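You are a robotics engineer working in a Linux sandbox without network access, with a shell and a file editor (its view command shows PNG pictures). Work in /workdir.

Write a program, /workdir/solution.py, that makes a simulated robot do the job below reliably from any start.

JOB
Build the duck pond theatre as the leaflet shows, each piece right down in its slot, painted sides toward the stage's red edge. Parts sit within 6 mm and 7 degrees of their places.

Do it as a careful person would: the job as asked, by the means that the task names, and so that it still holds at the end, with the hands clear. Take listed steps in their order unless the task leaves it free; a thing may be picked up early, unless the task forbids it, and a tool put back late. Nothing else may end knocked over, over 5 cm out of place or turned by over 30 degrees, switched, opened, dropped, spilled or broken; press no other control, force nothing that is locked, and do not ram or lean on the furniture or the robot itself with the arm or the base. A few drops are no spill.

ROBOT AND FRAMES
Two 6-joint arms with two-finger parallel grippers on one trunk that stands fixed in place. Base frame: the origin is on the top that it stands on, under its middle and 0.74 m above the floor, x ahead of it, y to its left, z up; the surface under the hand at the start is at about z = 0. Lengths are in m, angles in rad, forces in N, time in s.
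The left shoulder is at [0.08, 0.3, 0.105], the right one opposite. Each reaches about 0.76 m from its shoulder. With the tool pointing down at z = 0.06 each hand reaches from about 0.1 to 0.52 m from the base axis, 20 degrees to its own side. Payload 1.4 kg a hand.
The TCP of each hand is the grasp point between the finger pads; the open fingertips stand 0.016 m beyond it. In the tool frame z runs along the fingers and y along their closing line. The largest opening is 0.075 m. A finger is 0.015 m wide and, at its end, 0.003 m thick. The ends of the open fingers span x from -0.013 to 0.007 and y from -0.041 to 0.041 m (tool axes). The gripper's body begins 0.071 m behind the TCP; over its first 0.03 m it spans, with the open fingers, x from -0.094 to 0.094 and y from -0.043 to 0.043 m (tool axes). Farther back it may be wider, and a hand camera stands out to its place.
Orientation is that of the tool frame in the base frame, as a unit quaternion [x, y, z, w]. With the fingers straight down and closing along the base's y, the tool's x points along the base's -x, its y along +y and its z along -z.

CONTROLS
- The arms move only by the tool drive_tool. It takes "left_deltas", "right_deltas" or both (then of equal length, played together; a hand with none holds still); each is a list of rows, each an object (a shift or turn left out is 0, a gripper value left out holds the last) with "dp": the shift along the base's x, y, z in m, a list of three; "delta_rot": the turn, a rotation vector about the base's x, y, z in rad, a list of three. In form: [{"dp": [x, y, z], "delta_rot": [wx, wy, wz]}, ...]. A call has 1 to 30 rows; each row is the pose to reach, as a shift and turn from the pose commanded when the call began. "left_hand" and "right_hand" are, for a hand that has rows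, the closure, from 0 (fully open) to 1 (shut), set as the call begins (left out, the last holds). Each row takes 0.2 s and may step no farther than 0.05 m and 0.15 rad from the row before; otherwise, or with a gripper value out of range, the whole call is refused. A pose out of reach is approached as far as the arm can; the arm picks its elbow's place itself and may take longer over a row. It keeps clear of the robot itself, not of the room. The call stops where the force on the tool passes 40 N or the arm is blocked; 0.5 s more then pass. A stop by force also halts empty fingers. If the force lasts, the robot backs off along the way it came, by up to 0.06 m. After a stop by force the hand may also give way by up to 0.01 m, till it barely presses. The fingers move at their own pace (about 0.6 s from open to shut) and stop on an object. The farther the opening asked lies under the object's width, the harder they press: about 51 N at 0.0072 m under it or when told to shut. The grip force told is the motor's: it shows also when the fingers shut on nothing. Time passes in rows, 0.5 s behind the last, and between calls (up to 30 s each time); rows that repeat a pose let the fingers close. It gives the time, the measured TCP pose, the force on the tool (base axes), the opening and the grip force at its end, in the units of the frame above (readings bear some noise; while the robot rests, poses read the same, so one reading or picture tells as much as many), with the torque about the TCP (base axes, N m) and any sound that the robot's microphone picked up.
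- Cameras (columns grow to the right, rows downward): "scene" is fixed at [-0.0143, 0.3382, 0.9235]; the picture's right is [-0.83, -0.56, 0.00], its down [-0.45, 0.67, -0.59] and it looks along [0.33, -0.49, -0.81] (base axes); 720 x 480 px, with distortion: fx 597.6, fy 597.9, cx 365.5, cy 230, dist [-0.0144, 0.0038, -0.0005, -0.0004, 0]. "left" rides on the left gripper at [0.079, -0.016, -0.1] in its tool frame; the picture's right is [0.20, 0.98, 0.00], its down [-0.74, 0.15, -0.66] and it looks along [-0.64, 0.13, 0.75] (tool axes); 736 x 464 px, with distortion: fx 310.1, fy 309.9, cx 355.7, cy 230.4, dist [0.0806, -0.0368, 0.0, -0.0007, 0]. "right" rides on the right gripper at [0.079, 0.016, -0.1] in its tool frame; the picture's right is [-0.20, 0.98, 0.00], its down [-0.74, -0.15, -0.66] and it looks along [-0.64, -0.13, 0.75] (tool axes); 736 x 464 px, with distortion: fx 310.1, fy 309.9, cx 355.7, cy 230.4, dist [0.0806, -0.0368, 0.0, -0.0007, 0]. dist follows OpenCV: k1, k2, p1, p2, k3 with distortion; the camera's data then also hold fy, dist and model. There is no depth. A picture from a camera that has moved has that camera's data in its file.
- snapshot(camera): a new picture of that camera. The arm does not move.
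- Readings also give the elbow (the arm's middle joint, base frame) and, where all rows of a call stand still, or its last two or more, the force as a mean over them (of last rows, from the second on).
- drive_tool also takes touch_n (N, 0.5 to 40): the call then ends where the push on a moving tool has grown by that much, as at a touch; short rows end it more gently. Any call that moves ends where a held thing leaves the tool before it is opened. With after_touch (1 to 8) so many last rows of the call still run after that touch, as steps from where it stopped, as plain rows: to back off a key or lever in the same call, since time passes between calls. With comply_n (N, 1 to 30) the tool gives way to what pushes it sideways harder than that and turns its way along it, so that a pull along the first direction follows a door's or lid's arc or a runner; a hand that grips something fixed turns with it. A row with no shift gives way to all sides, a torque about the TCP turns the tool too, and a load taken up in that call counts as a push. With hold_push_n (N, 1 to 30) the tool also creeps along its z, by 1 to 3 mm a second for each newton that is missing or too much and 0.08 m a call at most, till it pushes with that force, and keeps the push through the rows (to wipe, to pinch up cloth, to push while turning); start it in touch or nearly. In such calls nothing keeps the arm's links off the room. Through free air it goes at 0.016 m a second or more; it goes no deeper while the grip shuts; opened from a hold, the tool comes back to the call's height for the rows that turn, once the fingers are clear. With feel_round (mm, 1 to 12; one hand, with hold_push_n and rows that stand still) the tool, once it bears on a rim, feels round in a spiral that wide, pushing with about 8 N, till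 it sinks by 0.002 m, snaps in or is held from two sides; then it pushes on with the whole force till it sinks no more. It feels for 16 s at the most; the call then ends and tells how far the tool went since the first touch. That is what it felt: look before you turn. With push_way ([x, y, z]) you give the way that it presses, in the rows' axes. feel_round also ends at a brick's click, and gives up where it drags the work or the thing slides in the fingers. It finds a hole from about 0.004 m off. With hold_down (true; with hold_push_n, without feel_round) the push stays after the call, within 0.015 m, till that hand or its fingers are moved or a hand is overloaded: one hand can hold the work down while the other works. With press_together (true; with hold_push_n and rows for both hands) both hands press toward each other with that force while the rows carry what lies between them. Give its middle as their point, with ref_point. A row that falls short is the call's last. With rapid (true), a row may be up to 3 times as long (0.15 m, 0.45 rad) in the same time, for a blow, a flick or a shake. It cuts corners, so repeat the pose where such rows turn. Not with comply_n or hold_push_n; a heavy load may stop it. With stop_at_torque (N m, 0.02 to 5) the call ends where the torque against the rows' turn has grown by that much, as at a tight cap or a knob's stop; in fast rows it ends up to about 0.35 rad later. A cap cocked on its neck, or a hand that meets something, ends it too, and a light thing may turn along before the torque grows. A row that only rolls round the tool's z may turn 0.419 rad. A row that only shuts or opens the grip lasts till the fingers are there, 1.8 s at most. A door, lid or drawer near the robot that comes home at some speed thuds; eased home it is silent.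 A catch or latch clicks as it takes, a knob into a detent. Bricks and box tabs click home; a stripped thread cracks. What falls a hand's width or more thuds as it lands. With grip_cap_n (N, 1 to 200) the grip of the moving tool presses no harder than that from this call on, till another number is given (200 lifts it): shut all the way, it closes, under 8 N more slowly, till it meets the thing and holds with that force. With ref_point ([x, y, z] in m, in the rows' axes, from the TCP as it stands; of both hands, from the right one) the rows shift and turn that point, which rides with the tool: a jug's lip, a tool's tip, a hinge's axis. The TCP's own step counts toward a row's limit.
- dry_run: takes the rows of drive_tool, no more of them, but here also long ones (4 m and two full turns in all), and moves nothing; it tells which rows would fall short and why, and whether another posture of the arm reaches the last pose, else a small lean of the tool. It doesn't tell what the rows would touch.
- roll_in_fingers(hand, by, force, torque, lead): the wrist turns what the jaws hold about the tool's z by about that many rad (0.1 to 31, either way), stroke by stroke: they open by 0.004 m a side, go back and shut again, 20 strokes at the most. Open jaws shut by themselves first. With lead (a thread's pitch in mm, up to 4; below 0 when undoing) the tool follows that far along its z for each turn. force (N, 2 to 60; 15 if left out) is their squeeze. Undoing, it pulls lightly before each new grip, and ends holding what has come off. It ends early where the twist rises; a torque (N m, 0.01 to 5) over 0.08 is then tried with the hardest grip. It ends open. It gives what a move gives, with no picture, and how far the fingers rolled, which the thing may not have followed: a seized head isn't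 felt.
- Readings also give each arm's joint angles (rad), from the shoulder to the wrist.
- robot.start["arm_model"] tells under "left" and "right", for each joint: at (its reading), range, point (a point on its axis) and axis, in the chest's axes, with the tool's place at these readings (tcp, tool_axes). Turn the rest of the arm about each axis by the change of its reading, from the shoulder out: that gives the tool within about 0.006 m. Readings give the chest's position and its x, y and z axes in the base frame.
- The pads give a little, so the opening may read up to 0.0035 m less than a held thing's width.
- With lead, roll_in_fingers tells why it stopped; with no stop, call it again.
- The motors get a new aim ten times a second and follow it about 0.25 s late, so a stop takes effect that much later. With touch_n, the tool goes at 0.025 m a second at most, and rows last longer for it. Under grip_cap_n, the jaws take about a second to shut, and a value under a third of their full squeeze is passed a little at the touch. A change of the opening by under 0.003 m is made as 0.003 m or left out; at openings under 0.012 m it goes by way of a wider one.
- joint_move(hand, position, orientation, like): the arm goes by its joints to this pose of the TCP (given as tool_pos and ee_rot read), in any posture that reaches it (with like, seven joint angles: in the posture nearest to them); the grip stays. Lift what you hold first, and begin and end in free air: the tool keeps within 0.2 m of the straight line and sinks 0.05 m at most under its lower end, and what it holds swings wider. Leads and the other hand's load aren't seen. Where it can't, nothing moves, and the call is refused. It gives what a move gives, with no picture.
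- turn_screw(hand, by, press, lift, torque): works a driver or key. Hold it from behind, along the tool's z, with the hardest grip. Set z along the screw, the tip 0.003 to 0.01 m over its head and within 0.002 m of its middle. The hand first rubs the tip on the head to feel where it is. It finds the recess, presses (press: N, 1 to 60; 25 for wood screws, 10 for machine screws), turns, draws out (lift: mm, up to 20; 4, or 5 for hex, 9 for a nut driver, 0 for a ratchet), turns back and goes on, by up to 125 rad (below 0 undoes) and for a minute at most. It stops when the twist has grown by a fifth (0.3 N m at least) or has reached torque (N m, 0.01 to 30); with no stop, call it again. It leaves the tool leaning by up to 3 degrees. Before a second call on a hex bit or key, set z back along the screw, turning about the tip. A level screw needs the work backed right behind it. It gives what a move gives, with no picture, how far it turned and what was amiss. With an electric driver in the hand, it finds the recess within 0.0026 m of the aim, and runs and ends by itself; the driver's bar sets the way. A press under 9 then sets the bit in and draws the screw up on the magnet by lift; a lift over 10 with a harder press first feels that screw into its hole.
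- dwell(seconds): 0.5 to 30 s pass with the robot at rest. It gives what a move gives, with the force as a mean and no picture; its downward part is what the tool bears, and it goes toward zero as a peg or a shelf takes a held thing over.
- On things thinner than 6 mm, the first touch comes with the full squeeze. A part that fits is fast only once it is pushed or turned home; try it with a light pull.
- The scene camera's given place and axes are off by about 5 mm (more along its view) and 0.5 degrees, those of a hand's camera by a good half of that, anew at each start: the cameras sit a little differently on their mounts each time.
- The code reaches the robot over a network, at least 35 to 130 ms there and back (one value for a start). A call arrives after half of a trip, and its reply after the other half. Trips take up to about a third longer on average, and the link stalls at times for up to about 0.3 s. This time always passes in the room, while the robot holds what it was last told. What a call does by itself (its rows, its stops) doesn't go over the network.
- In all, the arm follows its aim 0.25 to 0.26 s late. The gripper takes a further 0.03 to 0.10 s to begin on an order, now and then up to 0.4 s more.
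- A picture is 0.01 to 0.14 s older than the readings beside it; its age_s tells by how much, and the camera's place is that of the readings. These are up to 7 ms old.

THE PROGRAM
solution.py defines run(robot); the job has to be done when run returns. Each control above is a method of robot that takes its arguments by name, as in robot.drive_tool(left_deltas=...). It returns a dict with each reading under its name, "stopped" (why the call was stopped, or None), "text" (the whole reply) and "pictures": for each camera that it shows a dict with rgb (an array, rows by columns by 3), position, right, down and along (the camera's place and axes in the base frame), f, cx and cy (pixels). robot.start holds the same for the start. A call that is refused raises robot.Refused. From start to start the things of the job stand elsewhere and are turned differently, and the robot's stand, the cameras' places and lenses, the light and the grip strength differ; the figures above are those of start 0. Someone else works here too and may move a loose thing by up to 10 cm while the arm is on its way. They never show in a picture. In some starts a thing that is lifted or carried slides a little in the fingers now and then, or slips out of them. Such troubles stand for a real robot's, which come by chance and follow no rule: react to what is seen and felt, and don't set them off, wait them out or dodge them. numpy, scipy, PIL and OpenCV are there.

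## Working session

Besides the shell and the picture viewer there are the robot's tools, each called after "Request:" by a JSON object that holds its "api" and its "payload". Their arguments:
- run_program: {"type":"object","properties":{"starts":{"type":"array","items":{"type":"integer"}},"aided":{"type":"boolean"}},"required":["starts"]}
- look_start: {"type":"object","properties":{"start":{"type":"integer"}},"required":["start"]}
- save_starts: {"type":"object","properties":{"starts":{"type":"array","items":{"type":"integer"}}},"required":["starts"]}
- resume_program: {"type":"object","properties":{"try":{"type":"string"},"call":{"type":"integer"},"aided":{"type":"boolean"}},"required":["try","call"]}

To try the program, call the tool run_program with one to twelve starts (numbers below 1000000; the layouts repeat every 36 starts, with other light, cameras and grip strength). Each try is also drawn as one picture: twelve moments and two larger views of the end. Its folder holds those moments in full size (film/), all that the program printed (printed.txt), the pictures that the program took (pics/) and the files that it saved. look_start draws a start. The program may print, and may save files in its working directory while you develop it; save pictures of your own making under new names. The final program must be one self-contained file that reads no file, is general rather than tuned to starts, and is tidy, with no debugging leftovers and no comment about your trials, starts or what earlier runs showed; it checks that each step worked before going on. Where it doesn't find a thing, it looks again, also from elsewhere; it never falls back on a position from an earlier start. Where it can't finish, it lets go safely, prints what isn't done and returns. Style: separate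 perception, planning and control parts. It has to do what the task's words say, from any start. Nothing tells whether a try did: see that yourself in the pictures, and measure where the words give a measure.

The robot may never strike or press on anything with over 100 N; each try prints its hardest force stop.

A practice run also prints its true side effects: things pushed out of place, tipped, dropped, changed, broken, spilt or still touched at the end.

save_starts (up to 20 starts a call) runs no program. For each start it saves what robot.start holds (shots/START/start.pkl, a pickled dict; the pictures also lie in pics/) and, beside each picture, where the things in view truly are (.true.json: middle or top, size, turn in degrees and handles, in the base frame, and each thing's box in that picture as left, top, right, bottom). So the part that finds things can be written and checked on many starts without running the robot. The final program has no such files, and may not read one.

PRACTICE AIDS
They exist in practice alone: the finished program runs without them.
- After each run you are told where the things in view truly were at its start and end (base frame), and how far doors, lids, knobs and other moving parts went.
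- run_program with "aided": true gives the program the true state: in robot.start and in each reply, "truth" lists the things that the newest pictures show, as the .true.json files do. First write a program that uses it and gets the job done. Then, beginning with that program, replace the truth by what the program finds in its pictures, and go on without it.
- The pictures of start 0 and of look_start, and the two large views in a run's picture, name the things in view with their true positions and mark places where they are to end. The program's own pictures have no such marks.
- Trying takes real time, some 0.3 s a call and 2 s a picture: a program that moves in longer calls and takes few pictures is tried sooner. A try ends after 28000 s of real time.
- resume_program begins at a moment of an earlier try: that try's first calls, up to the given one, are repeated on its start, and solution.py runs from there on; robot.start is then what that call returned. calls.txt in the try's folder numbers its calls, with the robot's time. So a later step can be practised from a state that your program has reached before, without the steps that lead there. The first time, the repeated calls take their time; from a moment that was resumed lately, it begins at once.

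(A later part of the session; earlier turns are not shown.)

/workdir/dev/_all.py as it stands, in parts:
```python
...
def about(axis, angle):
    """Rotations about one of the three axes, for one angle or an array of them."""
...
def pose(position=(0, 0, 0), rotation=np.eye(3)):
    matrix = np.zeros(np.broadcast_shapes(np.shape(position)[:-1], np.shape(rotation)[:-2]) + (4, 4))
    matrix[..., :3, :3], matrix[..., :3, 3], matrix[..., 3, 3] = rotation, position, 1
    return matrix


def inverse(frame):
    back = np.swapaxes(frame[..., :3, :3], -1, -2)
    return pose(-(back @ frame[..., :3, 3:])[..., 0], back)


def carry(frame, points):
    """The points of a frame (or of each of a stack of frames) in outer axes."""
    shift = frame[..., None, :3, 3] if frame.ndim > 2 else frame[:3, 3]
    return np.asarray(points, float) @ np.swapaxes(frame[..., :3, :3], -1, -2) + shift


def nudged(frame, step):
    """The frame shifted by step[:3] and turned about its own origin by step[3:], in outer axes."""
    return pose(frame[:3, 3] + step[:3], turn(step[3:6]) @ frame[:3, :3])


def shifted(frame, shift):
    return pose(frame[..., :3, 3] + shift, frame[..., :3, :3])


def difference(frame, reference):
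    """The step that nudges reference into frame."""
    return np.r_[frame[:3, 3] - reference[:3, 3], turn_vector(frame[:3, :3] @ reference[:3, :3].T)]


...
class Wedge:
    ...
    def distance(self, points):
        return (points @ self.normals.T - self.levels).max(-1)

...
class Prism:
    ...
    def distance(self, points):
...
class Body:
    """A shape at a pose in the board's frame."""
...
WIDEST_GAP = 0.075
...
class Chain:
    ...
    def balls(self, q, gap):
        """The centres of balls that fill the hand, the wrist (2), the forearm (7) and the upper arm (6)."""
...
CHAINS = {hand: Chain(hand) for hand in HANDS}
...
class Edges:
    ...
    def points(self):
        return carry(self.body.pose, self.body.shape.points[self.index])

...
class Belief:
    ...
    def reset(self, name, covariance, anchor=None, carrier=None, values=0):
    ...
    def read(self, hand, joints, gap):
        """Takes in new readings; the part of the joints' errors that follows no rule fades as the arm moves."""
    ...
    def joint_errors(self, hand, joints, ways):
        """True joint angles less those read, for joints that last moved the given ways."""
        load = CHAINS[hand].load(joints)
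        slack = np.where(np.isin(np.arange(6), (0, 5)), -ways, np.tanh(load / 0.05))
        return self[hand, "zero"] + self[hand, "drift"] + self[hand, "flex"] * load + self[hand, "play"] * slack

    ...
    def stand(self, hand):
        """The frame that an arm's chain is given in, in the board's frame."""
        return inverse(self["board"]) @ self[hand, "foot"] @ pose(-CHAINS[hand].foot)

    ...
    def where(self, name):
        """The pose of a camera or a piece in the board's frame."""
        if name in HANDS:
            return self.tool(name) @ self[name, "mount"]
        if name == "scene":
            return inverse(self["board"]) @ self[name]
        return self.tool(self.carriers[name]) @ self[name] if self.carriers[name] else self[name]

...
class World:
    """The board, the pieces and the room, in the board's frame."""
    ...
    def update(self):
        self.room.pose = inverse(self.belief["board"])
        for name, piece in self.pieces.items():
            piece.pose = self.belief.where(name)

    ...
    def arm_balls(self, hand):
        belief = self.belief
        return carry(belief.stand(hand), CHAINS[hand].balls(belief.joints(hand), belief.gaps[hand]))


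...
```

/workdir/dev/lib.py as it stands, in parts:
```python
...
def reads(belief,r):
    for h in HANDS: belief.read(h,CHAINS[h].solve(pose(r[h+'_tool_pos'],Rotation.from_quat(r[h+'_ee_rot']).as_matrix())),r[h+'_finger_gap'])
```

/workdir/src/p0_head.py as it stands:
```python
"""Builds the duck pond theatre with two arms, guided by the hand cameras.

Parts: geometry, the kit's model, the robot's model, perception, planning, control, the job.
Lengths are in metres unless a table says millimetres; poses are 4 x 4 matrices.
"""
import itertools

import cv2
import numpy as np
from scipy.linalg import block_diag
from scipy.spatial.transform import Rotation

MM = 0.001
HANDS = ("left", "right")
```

```bash
cd /workdir; cat > src/p7_plan.py <<'EOF'
# ======================================================================================
# Planning
# ======================================================================================

UP = np.array([0, 0, 1.0])


def other(hand):
    return HANDS[hand == "left"]


def nearest(bodies, centres, radii, horizon=0.04):
    """For each set of balls the least distance to the bodies, up to the horizon."""
    least = np.full(centres.shape[:-1], horizon)
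    radii = np.broadcast_to(radii, least.shape)
    for body in bodies:
        local = carry(inverse(body.pose), centres)
        near = np.maximum(body.shape.low - local, local - body.shape.high).max(-1) - radii < least
        if near.any():
            least[near] = np.minimum(least[near], body.shape.distance(local[near]) - radii[near])
    return least.min(-1)


def between(first, first_radii, second, second_radii):
    """The least distance between two sets of balls."""
    squares = (first ** 2).sum(-1)[..., :, None] + (second ** 2).sum(-1)[..., None, :] - 2 * first @ np.swapaxes(second, -1, -2)
    return (np.sqrt(np.maximum(squares, 0)) - first_radii[:, None] - second_radii).min((-1, -2))


class Space:
    """The room that one arm has, with a certain gap between its fingers and perhaps a piece between them."""
    LEAST_MARGIN = 0.045

    def __init__(self, world, hand, gap, held=None, grip=None, without=(), extra=(), alone=False):
        world.update()
        self.chain, self.gap, self.stand = CHAINS[hand], gap, world.belief.stand(hand)
        self.bodies = [world.board, world.room, *extra] + [p for p in world.pieces.values() if p is not held and p not in without]
        self.load = None if held is None else carry(grip, held.shape.points[held.shape.rank < 0.12])
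        self.rival = None if alone else world.arm_balls(other(hand))
        self.errors = world.belief.joint_errors(hand, world.belief.readings[hand], np.zeros(6))

    def solve(self, tool):
        return self.chain.solve(inverse(self.stand) @ tool)

    def tool(self, q):
        return self.stand @ self.chain.tool(q)

    def margin(self, q):
        return np.minimum(self.chain.margin(q), self.chain.margin(q - self.errors))

    def clearance(self, q, with_load=True):
        """For a stack of joint angles; where a joint is too near its limit there is none."""
        reached = self.margin(q) > self.LEAST_MARGIN
        result, q = np.full(len(q), -1.0), q[reached]
        if len(q):
            centres, radii = carry(self.stand, self.chain.balls(q, self.gap)), self.chain.radii
            if self.load is not None and with_load:
                centres = np.concatenate([carry(self.tool(q), self.load), centres], 1)
                radii = np.r_[np.full(len(self.load), MM), radii]
            least = nearest(self.bodies, centres[:, :-3], radii[:-3])
            least = np.minimum(least, between(centres[:, :-15], radii[:-15], centres[:, -9:], radii[-9:]) - 0.012)
            if self.rival is not None:
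                least = np.minimum(least, between(centres, radii, self.rival, self.chain.radii) - 0.02)
            result[reached] = least
        return result

    def line(self, tool, shift, step=0.004):
        """Joint angles along a straight shift of the tool."""
        count = int(np.ceil(np.linalg.norm(shift) / step))
        return self.solve(shifted(tool, np.linspace(0, 1, count + 1)[:, None] * shift))

    def way_out(self, tool):
        """The best straight shift in the plane of the pads that takes the fingers clear, and the clearance on it."""
        best = (-np.inf, None, -1)
        for angle in np.radians([0, 20, -20, 40, -40, 65, -65, 90, -90]):
            way = tool[:3, :3] @ (np.sin(angle), 0, -np.cos(angle))
            clearances = self.clearance(self.line(tool, 0.1 * way, 0.005))
            for end in range(3, len(clearances)):
                least = clearances[:end + 1].min()
                if clearances[end] > 0.009 and least > 0:
                    score = min(least, 0.004) * 1000 - 0.4 * abs(angle) - 0.08 * end + 40 * min(clearances[end], 0.016)
                    best = max(best, (score, 0.005 * end * way, least), key=lambda option: option[0])
        return best[1:]


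class Router:
    """Finds paths in joint space that keep more room the farther they are from their ends."""
    ROOM = 0.018
    WEIGHTS = np.array([0.45, 0.45, 0.35, 0.26, 0.2, 0.12])

    def __init__(self, space, start, goal, rng):
        self.space, self.rng, self.ends = space, rng, np.array([start, goal])
        self.at_ends = space.clearance(self.ends)

    def length(self, step):
        return np.linalg.norm(step * self.WEIGHTS, axis=-1)

    def free(self, a, b):
        q = np.linspace(a, b, int(self.length(b - a) / 0.006) + 2)
        needed = np.minimum(self.room, (self.at_ends - 0.0015 + 0.12 * self.length(q[:, None] - self.ends)).min(1))
        return all((self.space.clearance(q[part]) >= needed[part]).all() for part in (np.s_[3::6], np.s_[:]))

    def route(self):
        for self.room in (self.ROOM, self.ROOM / 2):
            path = list(self.ends) if self.free(*self.ends) else self._grown()
            if path:
                return self._shortened(path)
        return None

    def _grown(self):
        chain = self.space.chain
        low, high = np.maximum(self.ends.min(0) - 0.8, chain.LOW), np.minimum(self.ends.max(0) + 0.8, chain.HIGH)
        trees = [[[end]] for end in self.ends]
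        for attempt in range(700):
            grown, opposite = trees[attempt % 2], trees[1 - attempt % 2]
            aim = self.rng.uniform(low, high)
            branch = min(grown, key=lambda path: self.length(path[-1] - aim))
            if attempt < 8 or self.rng.random() < 0.25:
                branch = grown[-1] if attempt < 8 else grown[self.rng.integers(len(grown))]
                shift = 0.04 * UP + self.rng.normal(0, 0.002 if attempt < 8 else 0.03, 3)
                aim = self.space.solve(nudged(self.space.tool(branch[-1]), np.r_[shift, self.rng.normal(0, 0.02 if attempt < 8 else 0.15, 3)]))
            if np.isnan(aim).any():
                continue
            node = branch[-1] + (aim - branch[-1]) * min(1, self.rng.uniform(0.04, 0.16) / self.length(aim - branch[-1]))
            if self.free(branch[-1], node):
                grown.append(branch + [node])
                meeting = min(opposite, key=lambda path: self.length(path[-1] - node))
                if self.free(node, meeting[-1]):
                    path = grown[-1] + meeting[::-1]
                    return path[::-1] if attempt % 2 else path
        return None

    def _shortened(self, path):
        kept, here = [path[0]], 0
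        while here < len(path) - 1:
            here = next(k for k in range(len(path) - 1, here, -1) if k == here + 1 or self.free(path[here], path[k]))
            kept.append(path[here])
        return kept


class Grasp:
    """A way to take a piece and to set it in: the hand, and the tool's pose in the piece's frame."""
    CLEAR = 0.006

    def __init__(self, hand, tool, width, score):
        self.hand, self.tool, self.width, self.score = hand, tool, width, score
        self.gap = width + 0.010


PAD = np.array([(x, 0, z) for z, back in ((14.5, -5), (10, -9), (5, -14), (0, -17)) for x in np.linspace(back, 5, 4)]) * MM


def face_grasps(piece):
    """Poses of the tool that pinch the piece by its faces, with a mark for how well each holds it."""
    solid = piece.shape.solids[0]
    step = np.clip((solid.high - solid.low)[:2] / 12, 0.003, 0.011)
    middle = (solid.high + solid.low) / 2
    offsets = [np.arange(-int(h / s), int(h / s) + 1) * s for h, s in zip((solid.high - solid.low)[:2] / 2, step)]
    spots = np.array([(middle[2], middle[0] + y, middle[1] + z) for y in offsets[0] for z in offsets[1]])
    tools, marks = [], []
    for side, tilt in itertools.product((1, -1), np.radians(np.arange(-100, 101, 10))):
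        axes = about(0, tilt) @ np.array([[0, side, 0], [side, 0, 0], [0, 0, -1]])
        frames = pose(spots - axes @ PAD.mean(0), axes)
        cover = (solid.distance(carry(frames, PAD)) < -0.0008).mean(1)
        mark = 4 * np.minimum(cover, 0.85) - 14 * np.abs(spots[:, 1]) - 3 * spots[:, 2] - 0.3 * tilt ** 2
        tools.append(frames[cover > 0.45])
        marks.append(mark[cover > 0.45])
    return np.concatenate(tools), np.concatenate(marks), solid.high[2] - solid.low[2]


def choose_grasp(world, piece, hands=HANDS):
    """The best grasp that can both draw the piece out where it is and set it in where it belongs."""
    tools, marks, width = face_grasps(piece)
    gap, rise = Grasp(None, None, width, 0).gap, (piece.depth + Grasp.CLEAR) * UP
    found = []
    for hand in hands:
        spaces = [Space(world, hand, gap, without=[piece], extra=[Body(piece.shape, place)], alone=True) for place in (piece.pose, piece.goal)]
        bare = Space(world, hand, width, without=[piece], alone=True)
        q = np.array([bare.solve(shifted(place @ tools, lift)) for place in (piece.pose, piece.goal) for lift in (0 * UP, rise)])
        margins = bare.margin(q).min(0)
        scores = marks + 7 * np.minimum(margins, 0.2)
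        order = [k for k in np.argsort(-scores) if margins[k] > Space.LEAST_MARGIN + 0.01]
        for batch in np.array_split(order, len(order) // 120 + 1):
            if len(batch) == 0 or (len(found) > 12 and scores[batch[0]] + 2 < sorted(g.score for g in found)[-12]):
                break
            low = np.minimum(spaces[0].clearance(q[0, batch]), spaces[1].clearance(q[2, batch]))
            for k, least in zip(batch[low > 0.002], low[low > 0.002]):
                found.append(Grasp(hand, tools[k], width, scores[k] + 400 * min(least, 0.005)))
                found[-1].spaces, found[-1].bare, found[-1].q = spaces, bare, q[:, k]
    for grasp in sorted(found, key=lambda g: -g.score)[:60]:
        if grasp.bare.clearance(grasp.q[1::2]).min() > 0.002 and all(
                space.way_out(place @ grasp.tool)[1] > 0.0015 for space, place in zip(grasp.spaces, (piece.pose, piece.goal))):
            return grasp
    return None
EOF
cat > src/p8_control.py <<'EOF'
# ======================================================================================
# Control
# ======================================================================================


class Halted(Exception):
    """A move ended before its last row."""


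def read_joints(reply, hand):
    tool = pose(reply[hand + "_tool_pos"], Rotation.from_quat(reply[hand + "_ee_rot"]).as_matrix())
    told, solved = np.delete(reply[hand + "_joint angles"], 2), CHAINS[hand].solve(tool)
    return solved if np.abs(solved - told).max() < 0.02 else told


class Arm:
    """Drives one arm. Its joints stick till the command is a certain lead ahead, so fine moves add that lead."""
    LEAD = np.array([0.005, 0.012, 0.015, 0.011, 0.012, 0.009])
    STILL = np.array([0.0003, 0.0003, 0.0004, 0.0006, 0.0006, 0.001])

    def __init__(self, robot, hand, world):
        self.robot, self.hand, self.world, self.belief, self.chain = robot, hand, world, world.belief, CHAINS[hand]
        self.command, self.reply = None, robot.start
        self.leads = {1: self.LEAD.copy(), -1: self.LEAD.copy()}
        self.belief.read(hand, read_joints(robot.start, hand), robot.start[hand + "_finger_gap"])

    @property
    def reading(self):
        return self.belief.readings[self.hand]

    @property
    def gap(self):
        return self.belief.gaps[self.hand]

    @property
    def force(self):
        return np.array(self.reply[self.hand + "_force"])

    def _note(self, reply):
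        self.reply = reply
        for hand in HANDS:
            self.belief.read(hand, read_joints(reply, hand), reply[hand + "_finger_gap"])

    def anchor(self):
        """Makes the present pose the commanded one, which the robot does not tell."""
        q = np.clip(self.reading, self.chain.LOW + 0.01, self.chain.HIGH - 0.01)
        tool = self.chain.tool(q)
        self._note(self.robot.joint_move(hand=self.hand, position=tool[:3, 3].tolist(), like=np.insert(q, 2, 0).tolist(),
                                         orientation=Rotation.from_matrix(tool[:3, :3]).as_quat().tolist()))
        self.command = q

    def send(self, commands, gap=None, **options):
        """Plays commanded joint angles, one set a row."""
        if gap is not None:
            options[self.hand + "_hand"] = float(np.clip(1 - gap / WIDEST_GAP, 0, 1))
        commands = np.clip(commands, self.chain.LOW + 0.004, self.chain.HIGH - 0.004)
        for first in range(0, len(commands), 30):
            part, origin = commands[first:first + 30], self.chain.tool(self.command)
            steps = [difference(tool, origin) for tool in self.chain.tool(part)]
            rows = [{"dp": step[:3].tolist(), "delta_rot": step[3:].tolist()} for step in steps]
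            self._note(self.robot.drive_tool(**{self.hand + "_deltas": rows}, **options))
            self.command = part[-1]
            if self.reply["stopped"] or "out of reach" in self.reply["text"]:
                self.anchor()
                raise Halted(self.reply["stopped"] or "out of reach")

    def grip(self, gap, rows=3):
        self.send([self.command] * rows, gap)

    def travel(self, space, path):
        """Follows a path of true joint angles, slowly where there is little room."""
        rows = []
        for a, b in zip(path, path[1:]):
            q = np.linspace(a, b, 60)
            tools = self.chain.tool(q)
            shift = np.linalg.norm(np.diff(tools[:, :3, 3], axis=0), axis=1)
            swing = np.linalg.norm(np.diff(tools[:, :3, :3], axis=0), axis=(1, 2)) / np.sqrt(2)
            steps = np.maximum(shift, 0.26 * swing)
            pace = np.clip(0.9 * minimum_filter1d(space.clearance(q), 9)[1:], 0.007, 0.032)
            times = np.r_[0, np.cumsum(steps / pace)]
            marks = np.interp(np.linspace(0, times[-1], int(times[-1]) + 2)[1:], times, np.linspace(0, 1, 60))
            rows += [a + (b - a) * mark for mark in np.r_[marks, 1, 1]]
        rows = np.array(rows)
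        self.send(rows - self.belief.joint_errors(self.hand, rows, np.zeros(6)))

    def glide(self, tool, pace=0.006, rest=3, **options):
        """Moves the tool in a straight line to a pose in the board's frame."""
        start, lag = self.belief.tool(self.hand), self.command - self.reading
        step = difference(tool, start)
        count = int(max(np.linalg.norm(step[:3]), 0.2 * np.linalg.norm(step[3:])) / pace) + 1
        line = np.array([nudged(start, step * part) for part in np.linspace(0, 1, count + 1)])
        path = self.chain.solve(inverse(self.belief.stand(self.hand)) @ line)
        if np.isnan(path).any():
            raise Halted("out of reach")
        before, ways, moving, rows = self.reading, self.belief.ways[self.hand].copy(), np.zeros(6, bool), []
        for last, q in zip(path, path[1:]):
            moving |= np.abs(q - path[0]) > self.STILL
            going = moving & (np.abs(q - last) > 0.2 * self.STILL)
            ways = np.where(going, np.sign(q - last), ways)
            lead = np.where(ways > 0, self.leads[1], -self.leads[-1])
            pressing = (lag / lead > 0.75) & (lag / lead < 1.8)
            lag = np.where(going & ~pressing, lead, lag)
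            aim = q - self.belief.joint_errors(self.hand, q - (path[0] - before), ways)
            rows.append(np.where(moving, aim, before) + lag)
        if count > 1:
            rows.insert(0, rows[0] - 0.8 * (path[1] - path[0]))
        self.send(rows + rows[-1:] * rest, **options)
        return self.reading - before

    def settle(self, aim, tolerance, tries=5, pace=0.008):
        """Glides till the tool is where the function says, to within the tolerance; returns what is left."""
        for _ in range(tries):
            miss = difference(aim(), self.belief.tool(self.hand))
            if max(np.linalg.norm(miss[:3]), 0.05 * np.linalg.norm(miss[3:])) < tolerance:
                break
            moved, lag = self.glide(aim(), pace), self.command - self.reading
            for way in (1, -1):
                sound = (way * moved > 0.002) & (way * lag > 0.002) & (way * lag < 2.2 * self.LEAD)
                self.leads[way][sound] += 0.6 * (way * lag - self.leads[way])[sound]
        return difference(aim(), self.belief.tool(self.hand))
EOF
sed -i 's/^from scipy.spatial.transform import Rotation/from scipy.ndimage import minimum_filter1d\nfrom scipy.spatial.transform import Rotation/' src/p0_head.py
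cd dev; cat > t10.py <<'EOF'
from lib import *
def world_at(x,y):
    s=start(0); w=World(); reads(w.belief,s); w.belief.reset('board',np.zeros((6,6)),pose([x,y,0])); w.update(); return w
def desc(g):
    z=g.tool[:3,2]; p=carry(g.tool,PAD.mean(0))*1000
    return '%s side%+d tilt%+4.0f at(%4.0f,%4.0f) s%.1f m%.2f'%(g.hand[0],g.tool[0,1],np.degrees(np.arctan2(z[1],-z[2])),p[1],p[2],g.score,g.bare.margin(g.q).min())
if __name__=='__main__':
  res={}
  for xy in [(.277,-.16),(.277,-.21),(.327,-.16),(.327,-.11),(.277,-.06)]:
    w=world_at(*xy); t=time.time()
    for n,p in w.pieces.items():
        g=choose_grasp(w,p); res.setdefault(n,[]).append(desc(g) if g else '-'*40)
        w.belief.reset(n,w.IN_SLOT,p.goal); w.update()
    print(xy,time.time()-t)
  for n in res: print('%-9s'%n[:9],' | '.join(res[n]))
EOF
python t10.py
```

```text
(0.277, -0.16) 5.017955780029297
(0.277, -0.21) 5.016267538070679
(0.327, -0.16) 4.639852285385132
(0.327, -0.11) 4.69200873374939
(0.277, -0.06) 5.021436929702759
sky       l side+1 tilt -50 at(   0, 103) s6.3 m0.30 | l side+1 tilt -50 at(   0, 103) s6.1 m0.18 | l side+1 tilt -60 at(   0, 114) s6.1 m0.23 | r side-1 tilt +70 at( -44, 103) s5.4 m0.25 | r side-1 tilt +70 at( -33, 125) s5.5 m0.26
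sun       r side-1 tilt +30 at(   0,  -7) s5.8 m0.07 | ---------------------------------------- | r side-1 tilt +40 at(   3, -13) s4.8 m0.06 | r side-1 tilt +50 at(   3,  -7) s6.5 m0.20 | r side-1 tilt +30 at(   0,  -7) s6.7 m0.24
hill      ---------------------------------------- | ---------------------------------------- | ---------------------------------------- | ---------------------------------------- | ----------------------------------------
apple tre l side+1 tilt -20 at(   0,  64) s6.6 m0.25 | l side+1 tilt -30 at(   0,  64) s6.5 m0.25 | l side+1 tilt -30 at(   0,  64) s6.5 m0.27 | l side+1 tilt -20 at(   0,  64) s6.6 m0.22 | l side+1 tilt -10 at(   0,  64) s6.6 m0.24
cherry tr l side+1 tilt -40 at(  16,  91) s5.7 m0.16 | r side-1 tilt +20 at(   0,  91) s5.9 m0.12 | l side+1 tilt -50 at(  26,  82) s3.6 m0.26 | l side+1 tilt -40 at(  16,  91) s6.0 m0.20 | l side+1 tilt -30 at(   0,  73) s6.5 m0.28
long wave ---------------------------------------- | ---------------------------------------- | r side-1 tilt +20 at(   0,  24) s4.1 m0.09 | r side-1 tilt +20 at(   0,  24) s4.8 m0.19 | r side-1 tilt +20 at(   0,  24) s4.8 m0.32
mother du l side+1 tilt -10 at(   3,  19) s6.7 m0.23 | l side+1 tilt -20 at(   3,  19) s6.7 m0.22 | l side+1 tilt -20 at(   3,  19) s6.7 m0.28 | l side+1 tilt -10 at(   3,  19) s6.7 m0.29 | l side+1 tilt  +0 at(   3,  14) s6.7 m0.30
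first duc l side+1 tilt -50 at(   9,  19) s6.2 m0.52 | r side-1 tilt  +0 at(  -2,  13) s6.6 m0.28 | l side+1 tilt -50 at(   9,  19) s6.2 m0.47 | l side+1 tilt -20 at(   2,  16) s6.3 m0.26 | l side+1 tilt -10 at(   2,  16) s6.3 m0.34
second du r side-1 tilt  +0 at(  -2,  13) s6.6 m0.38 | r side-1 tilt  +0 at(  -2,  13) s6.6 m0.20 | r side-1 tilt +20 at(   2,  16) s6.7 m0.20 | r side-1 tilt +20 at(   2,  16) s6.7 m0.37 | r side-1 tilt +20 at(   2,  16) s6.7 m0.46
right ree r side+1 tilt  +0 at(   0,  14) s6.8 m0.34 | r side+1 tilt  +0 at(   0,  14) s6.8 m0.35 | r side+1 tilt  +0 at(   0,  14) s6.8 m0.38 | r side-1 tilt  +0 at(   0,  14) s6.8 m0.35 | r side-1 tilt  +0 at(   0,  14) s6.8 m0.44
left reed r side-1 tilt -20 at(   3,  14) s6.0 m0.10 | ---------------------------------------- | r side-1 tilt -20 at(  -3,  14) s6.1 m0.12 | r side-1 tilt -10 at(  -3,  14) s6.6 m0.19 | r side-1 tilt  +0 at(   3,  14) s6.7 m0.27
short wav r side-1 tilt +10 at(   9,  15) s5.0 m0.23 | r side-1 tilt  +0 at(  -9,  15) s5.2 m0.24 | r side-1 tilt +10 at( -18,  15) s4.9 m0.23 | l side+1 tilt -10 at(  -9,  15) s4.9 m0.19 | l side+1 tilt  +0 at(   9,  15) s5.2 m0.25
left pill r side-1 tilt  +0 at(   0,  75) s6.4 m0.18 | r side-1 tilt -10 at(   0,  75) s5.7 m0.07 | r side-1 tilt  +0 at(   0,  75) s6.3 m0.16 | r side-1 tilt +10 at(   0,  75) s6.4 m0.18 | r side-1 tilt +10 at(   0,  75) s6.4 m0.18
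right pil r side+1 tilt +20 at(  -6,  21) s6.5 m0.18 | r side+1 tilt  +0 at(   0,  75) s5.7 m0.08 | r side-1 tilt -20 at(   3,  53) s6.4 m0.17 | r side+1 tilt +20 at(  -6,  21) s6.6 m0.24 | r side+1 tilt +30 at(   0,  21) s6.7 m0.23
arch      r side-1 tilt +40 at(  11,  20) s6.4 m0.21 | r side-1 tilt +30 at(  77,  20) s5.6 m0.21 | r side-1 tilt +40 at(  11,  20) s6.4 m0.21 | r side-1 tilt +30 at(   0,  20) s6.7 m0.25 | r side-1 tilt +20 at(   0,  16) s6.7 m0.21
```

```bash
cd /workdir/dev; cat > t11.py <<'EOF'
from t10 import *
def why(xy,name,hands=HANDS):
    w=world_at(*xy)
    for n,p in w.pieces.items():
        if n==name: break
        w.belief.reset(n,w.IN_SLOT,p.goal); w.update()
    tools,marks,width=face_grasps(p); gap=width+.01; rise=(p.depth+.006)*UP
    z=tools[:,:3,2]; key=np.c_[np.round(tools[:,0,1]),np.round(np.degrees(np.arctan2(z[:,1],-z[:,2])))]
    for hand in hands:
        sp=[Space(w,hand,gap,without=[p],extra=[Body(p.shape,pl)],alone=True) for pl in (p.pose,p.goal)]
        q=np.array([sp[0].solve(shifted(pl@tools,l)) for pl in (p.pose,p.goal) for l in (0*UP,rise)]); m=sp[0].margin(q)
        for k in np.unique(key,axis=0):
            I=np.flatnonzero((key==k).all(1)); a=m[:2,I].min(0)>.05; b=m[2:,I].min(0)>.05
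            if not(a.any() or b.any()): continue
            c0=np.where(a,sp[0].clearance(q[0,I]),-1); c1=np.where(b,sp[1].clearance(q[2,I]),-1); both=np.minimum(c0,c1); j=both.argmax()
            if max(c0.max(),c1.max())>-.004: print(hand[0],k,'pick %.0f place %.0f both %.1f'%(max(c0.max()*1000,-99),max(c1.max()*1000,-99),max(both.max()*1000,-99)),(carry(tools[I[j]],PAD.mean(0))[1:]*1000).round(),'%.2f'%m[:,I[j]].min(), end=' || ')
    print()
if __name__=='__main__':
  for xy,n in [((.277,-.16),'hill'),((.327,-.16),'hill'),((.277,-.21),'long wave')]: print(xy,n); why(xy,n,['right'])
EOF
python t11.py
```

```text
(0.277, -0.16) hill
r [ -1. -70.] pick 1 place -99 both -99.0 [-99.  13.] -0.15 || r [ -1. -60.] pick 5 place -99 both -99.0 [-99.  13.] -0.01 || r [ -1. -50.] pick 5 place -40 both -40.0 [-77.  13.] 0.05 || r [ -1. -40.] pick 5 place -23 both -23.0 [-44.  19.] 0.06 || r [ -1. -30.] pick 5 place -8 both -7.9 [11. 19.] 0.05 || r [ -1. -20.] pick 5 place -6 both -6.5 [77. 13.] 0.06 || r [ -1. -10.] pick 5 place -4 both -4.0 [99. 13.] 0.17 || r [-1.  0.] pick 5 place -4 both -4.3 [44. 76.] 0.08 || r [-1. 10.] pick 5 place -4 both -4.5 [77. 63.] 0.09 || r [-1. 20.] pick 5 place -4 both -6.9 [88. 57.] 0.07 || r [-1. 30.] pick 5 place -4 both -7.0 [77. 38.] 0.05 || r [-1. 40.] pick -3 place -4 both -7.5 [99. 25.] 0.06 || r [  1. -70.] pick 5 place -99 both -99.0 [-99.   6.] -0.63 || r [  1. -60.] pick 5 place -99 both -99.0 [-99.   6.] -0.41 || r [  1. -50.] pick 5 place -99 both -99.0 [-99.   6.] -0.22 || r [  1. -40.] pick 5 place -99 both -99.0 [-99.   6.] -0.04 || r [  1. -30.] pick 5 place -12 both -12.5 [-88.  25.] 0.07 || r [  1. -20.] pick 5 place -12 both -12.5 [-55.  38.] 0.09 || r [  1. -10.] pick 5 place -10 both -10.2 [-88.  51.] 0.08 || r [1. 0.] pick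 5 place -7 both -9.7 [22. 19.] 0.07 || r [ 1. 10.] pick 5 place -4 both -7.0 [55. 38.] 0.05 || r [ 1. 20.] pick 5 place 2 both -7.0 [77. 51.] 0.05 || r [ 1. 30.] pick 5 place 5 both -12.3 [88. 38.] 0.06 || r [ 1. 40.] pick -17 place 5 both -29.6 [99. 25.] 0.05 || r [ 1. 50.] pick -99 place 5 both -99.0 [-99.   6.] -1.00 || r [ 1. 60.] pick -99 place -3 both -99.0 [-99.   6.] -1.00 || 
(0.327, -0.16) hill
r [ -1. -60.] pick 5 place -99 both -99.0 [-99.  13.] -0.06 || r [ -1. -50.] pick 5 place -38 both -37.7 [-99.  19.] 0.05 || r [ -1. -40.] pick 5 place -33 both -33.0 [-55.  13.] 0.06 || r [ -1. -30.] pick 5 place -10 both -10.5 [-88.  51.] 0.10 || r [ -1. -20.] pick 5 place -7 both -7.0 [-33.  51.] 0.08 || r [ -1. -10.] pick 5 place -4 both -4.0 [99. 13.] 0.07 || r [-1.  0.] pick 5 place -4 both -7.0 [22. 32.] 0.10 || r [-1. 10.] pick 5 place -4 both -7.0 [55. 25.] 0.08 || r [-1. 20.] pick 5 place -4 both -7.0 [99. 19.] 0.10 || r [-1. 30.] pick -0 place -4 both -8.0 [88.  6.] 0.05 || r [  1. -70.] pick 5 place -99 both -99.0 [-99.   6.] -0.56 || r [  1. -60.] pick 5 place -99 both -99.0 [-99.   6.] -0.33 || r [  1. -50.] pick 5 place -99 both -99.0 [-99.   6.] -0.13 || r [  1. -40.] pick 5 place -99 both -99.0 [-99.   6.] 0.03 || r [  1. -30.] pick 5 place -12 both -12.5 [-88.  44.] 0.11 || r [  1. -20.] pick 5 place -12 both -12.5 [-66.  13.] 0.18 || r [  1. -10.] pick 5 place -8 both -8.0 [11.  6.] 0.07 || r [1. 0.] pick 5 place -4 both -8.0 [44. 19.] 0.07 || r [ 1. 10.] pick 5 place -4 both -8.0 [55.  6.] 0.10 || r [ 1. 20.] pick -1 place 2 both -8.0 [99. 19.] 0.05 || r [ 1. 30.] pick -15 place 5 both -27.5 [99.  6.] 0.05 || r [ 1. 40.] pick -99 place 5 both -99.0 [-99.   6.] -1.00 || r [ 1. 50.] pick -99 place 5 both -99.0 [-99.   6.] -1.00 || r [ 1. 60.] pick -99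 place -3 both -99.0 [-99.   6.] -1.00 || 
(0.277, -0.21) long wave
r [ -1. -40.] pick 3 place -6 both -7.0 [-11.  21.] 0.11 || r [ -1. -30.] pick 5 place 3 both -7.0 [0. 3.] 0.26 || r [ -1. -20.] pick 5 place -3 both -6.9 [33. 27.] 0.21 || r [ -1. -10.] pick 5 place -4 both -4.9 [55. 27.] 0.29 || r [-1.  0.] pick 5 place -2 both -4.5 [44. 27.] 0.22 || r [-1. 10.] pick 5 place -2 both -4.5 [44. 21.] 0.13 || r [-1. 20.] pick 5 place 3 both -4.5 [66. 24.] 0.08 || r [-1. 30.] pick -99 place 1 both -99.0 [-88.   9.] -0.35 || r [-1. 40.] pick -99 place 2 both -99.0 [-77.   3.] -0.56 || r [-1. 50.] pick -99 place 1 both -99.0 [-88.  12.] -1.00 || r [  1. -60.] pick 2 place -99 both -99.0 [-77.   3.] -0.44 || r [  1. -50.] pick 5 place -99 both -99.0 [-77.   3.] -0.23 || r [  1. -40.] pick 5 place -99 both -99.0 [-77.   3.] -0.03 || r [  1. -30.] pick 5 place -12 both -12.5 [-66.  24.] 0.10 || r [  1. -20.] pick 5 place -4 both -4.5 [-22.  15.] 0.07 || r [  1. -10.] pick 5 place -2 both -1.9 [11. 27.] 0.08 || r [1. 0.] pick 5 place -2 both -2.5 [33. 27.] 0.12 || r [ 1. 10.] pick 5 place -4 both -4.5 [55. 27.] 0.15 || r [ 1. 20.] pick 5 place -3 both -4.5 [77. 27.] 0.16 || r [ 1. 30.] pick 5 place -5 both -5.0 [77. 15.] 0.13 || 
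```

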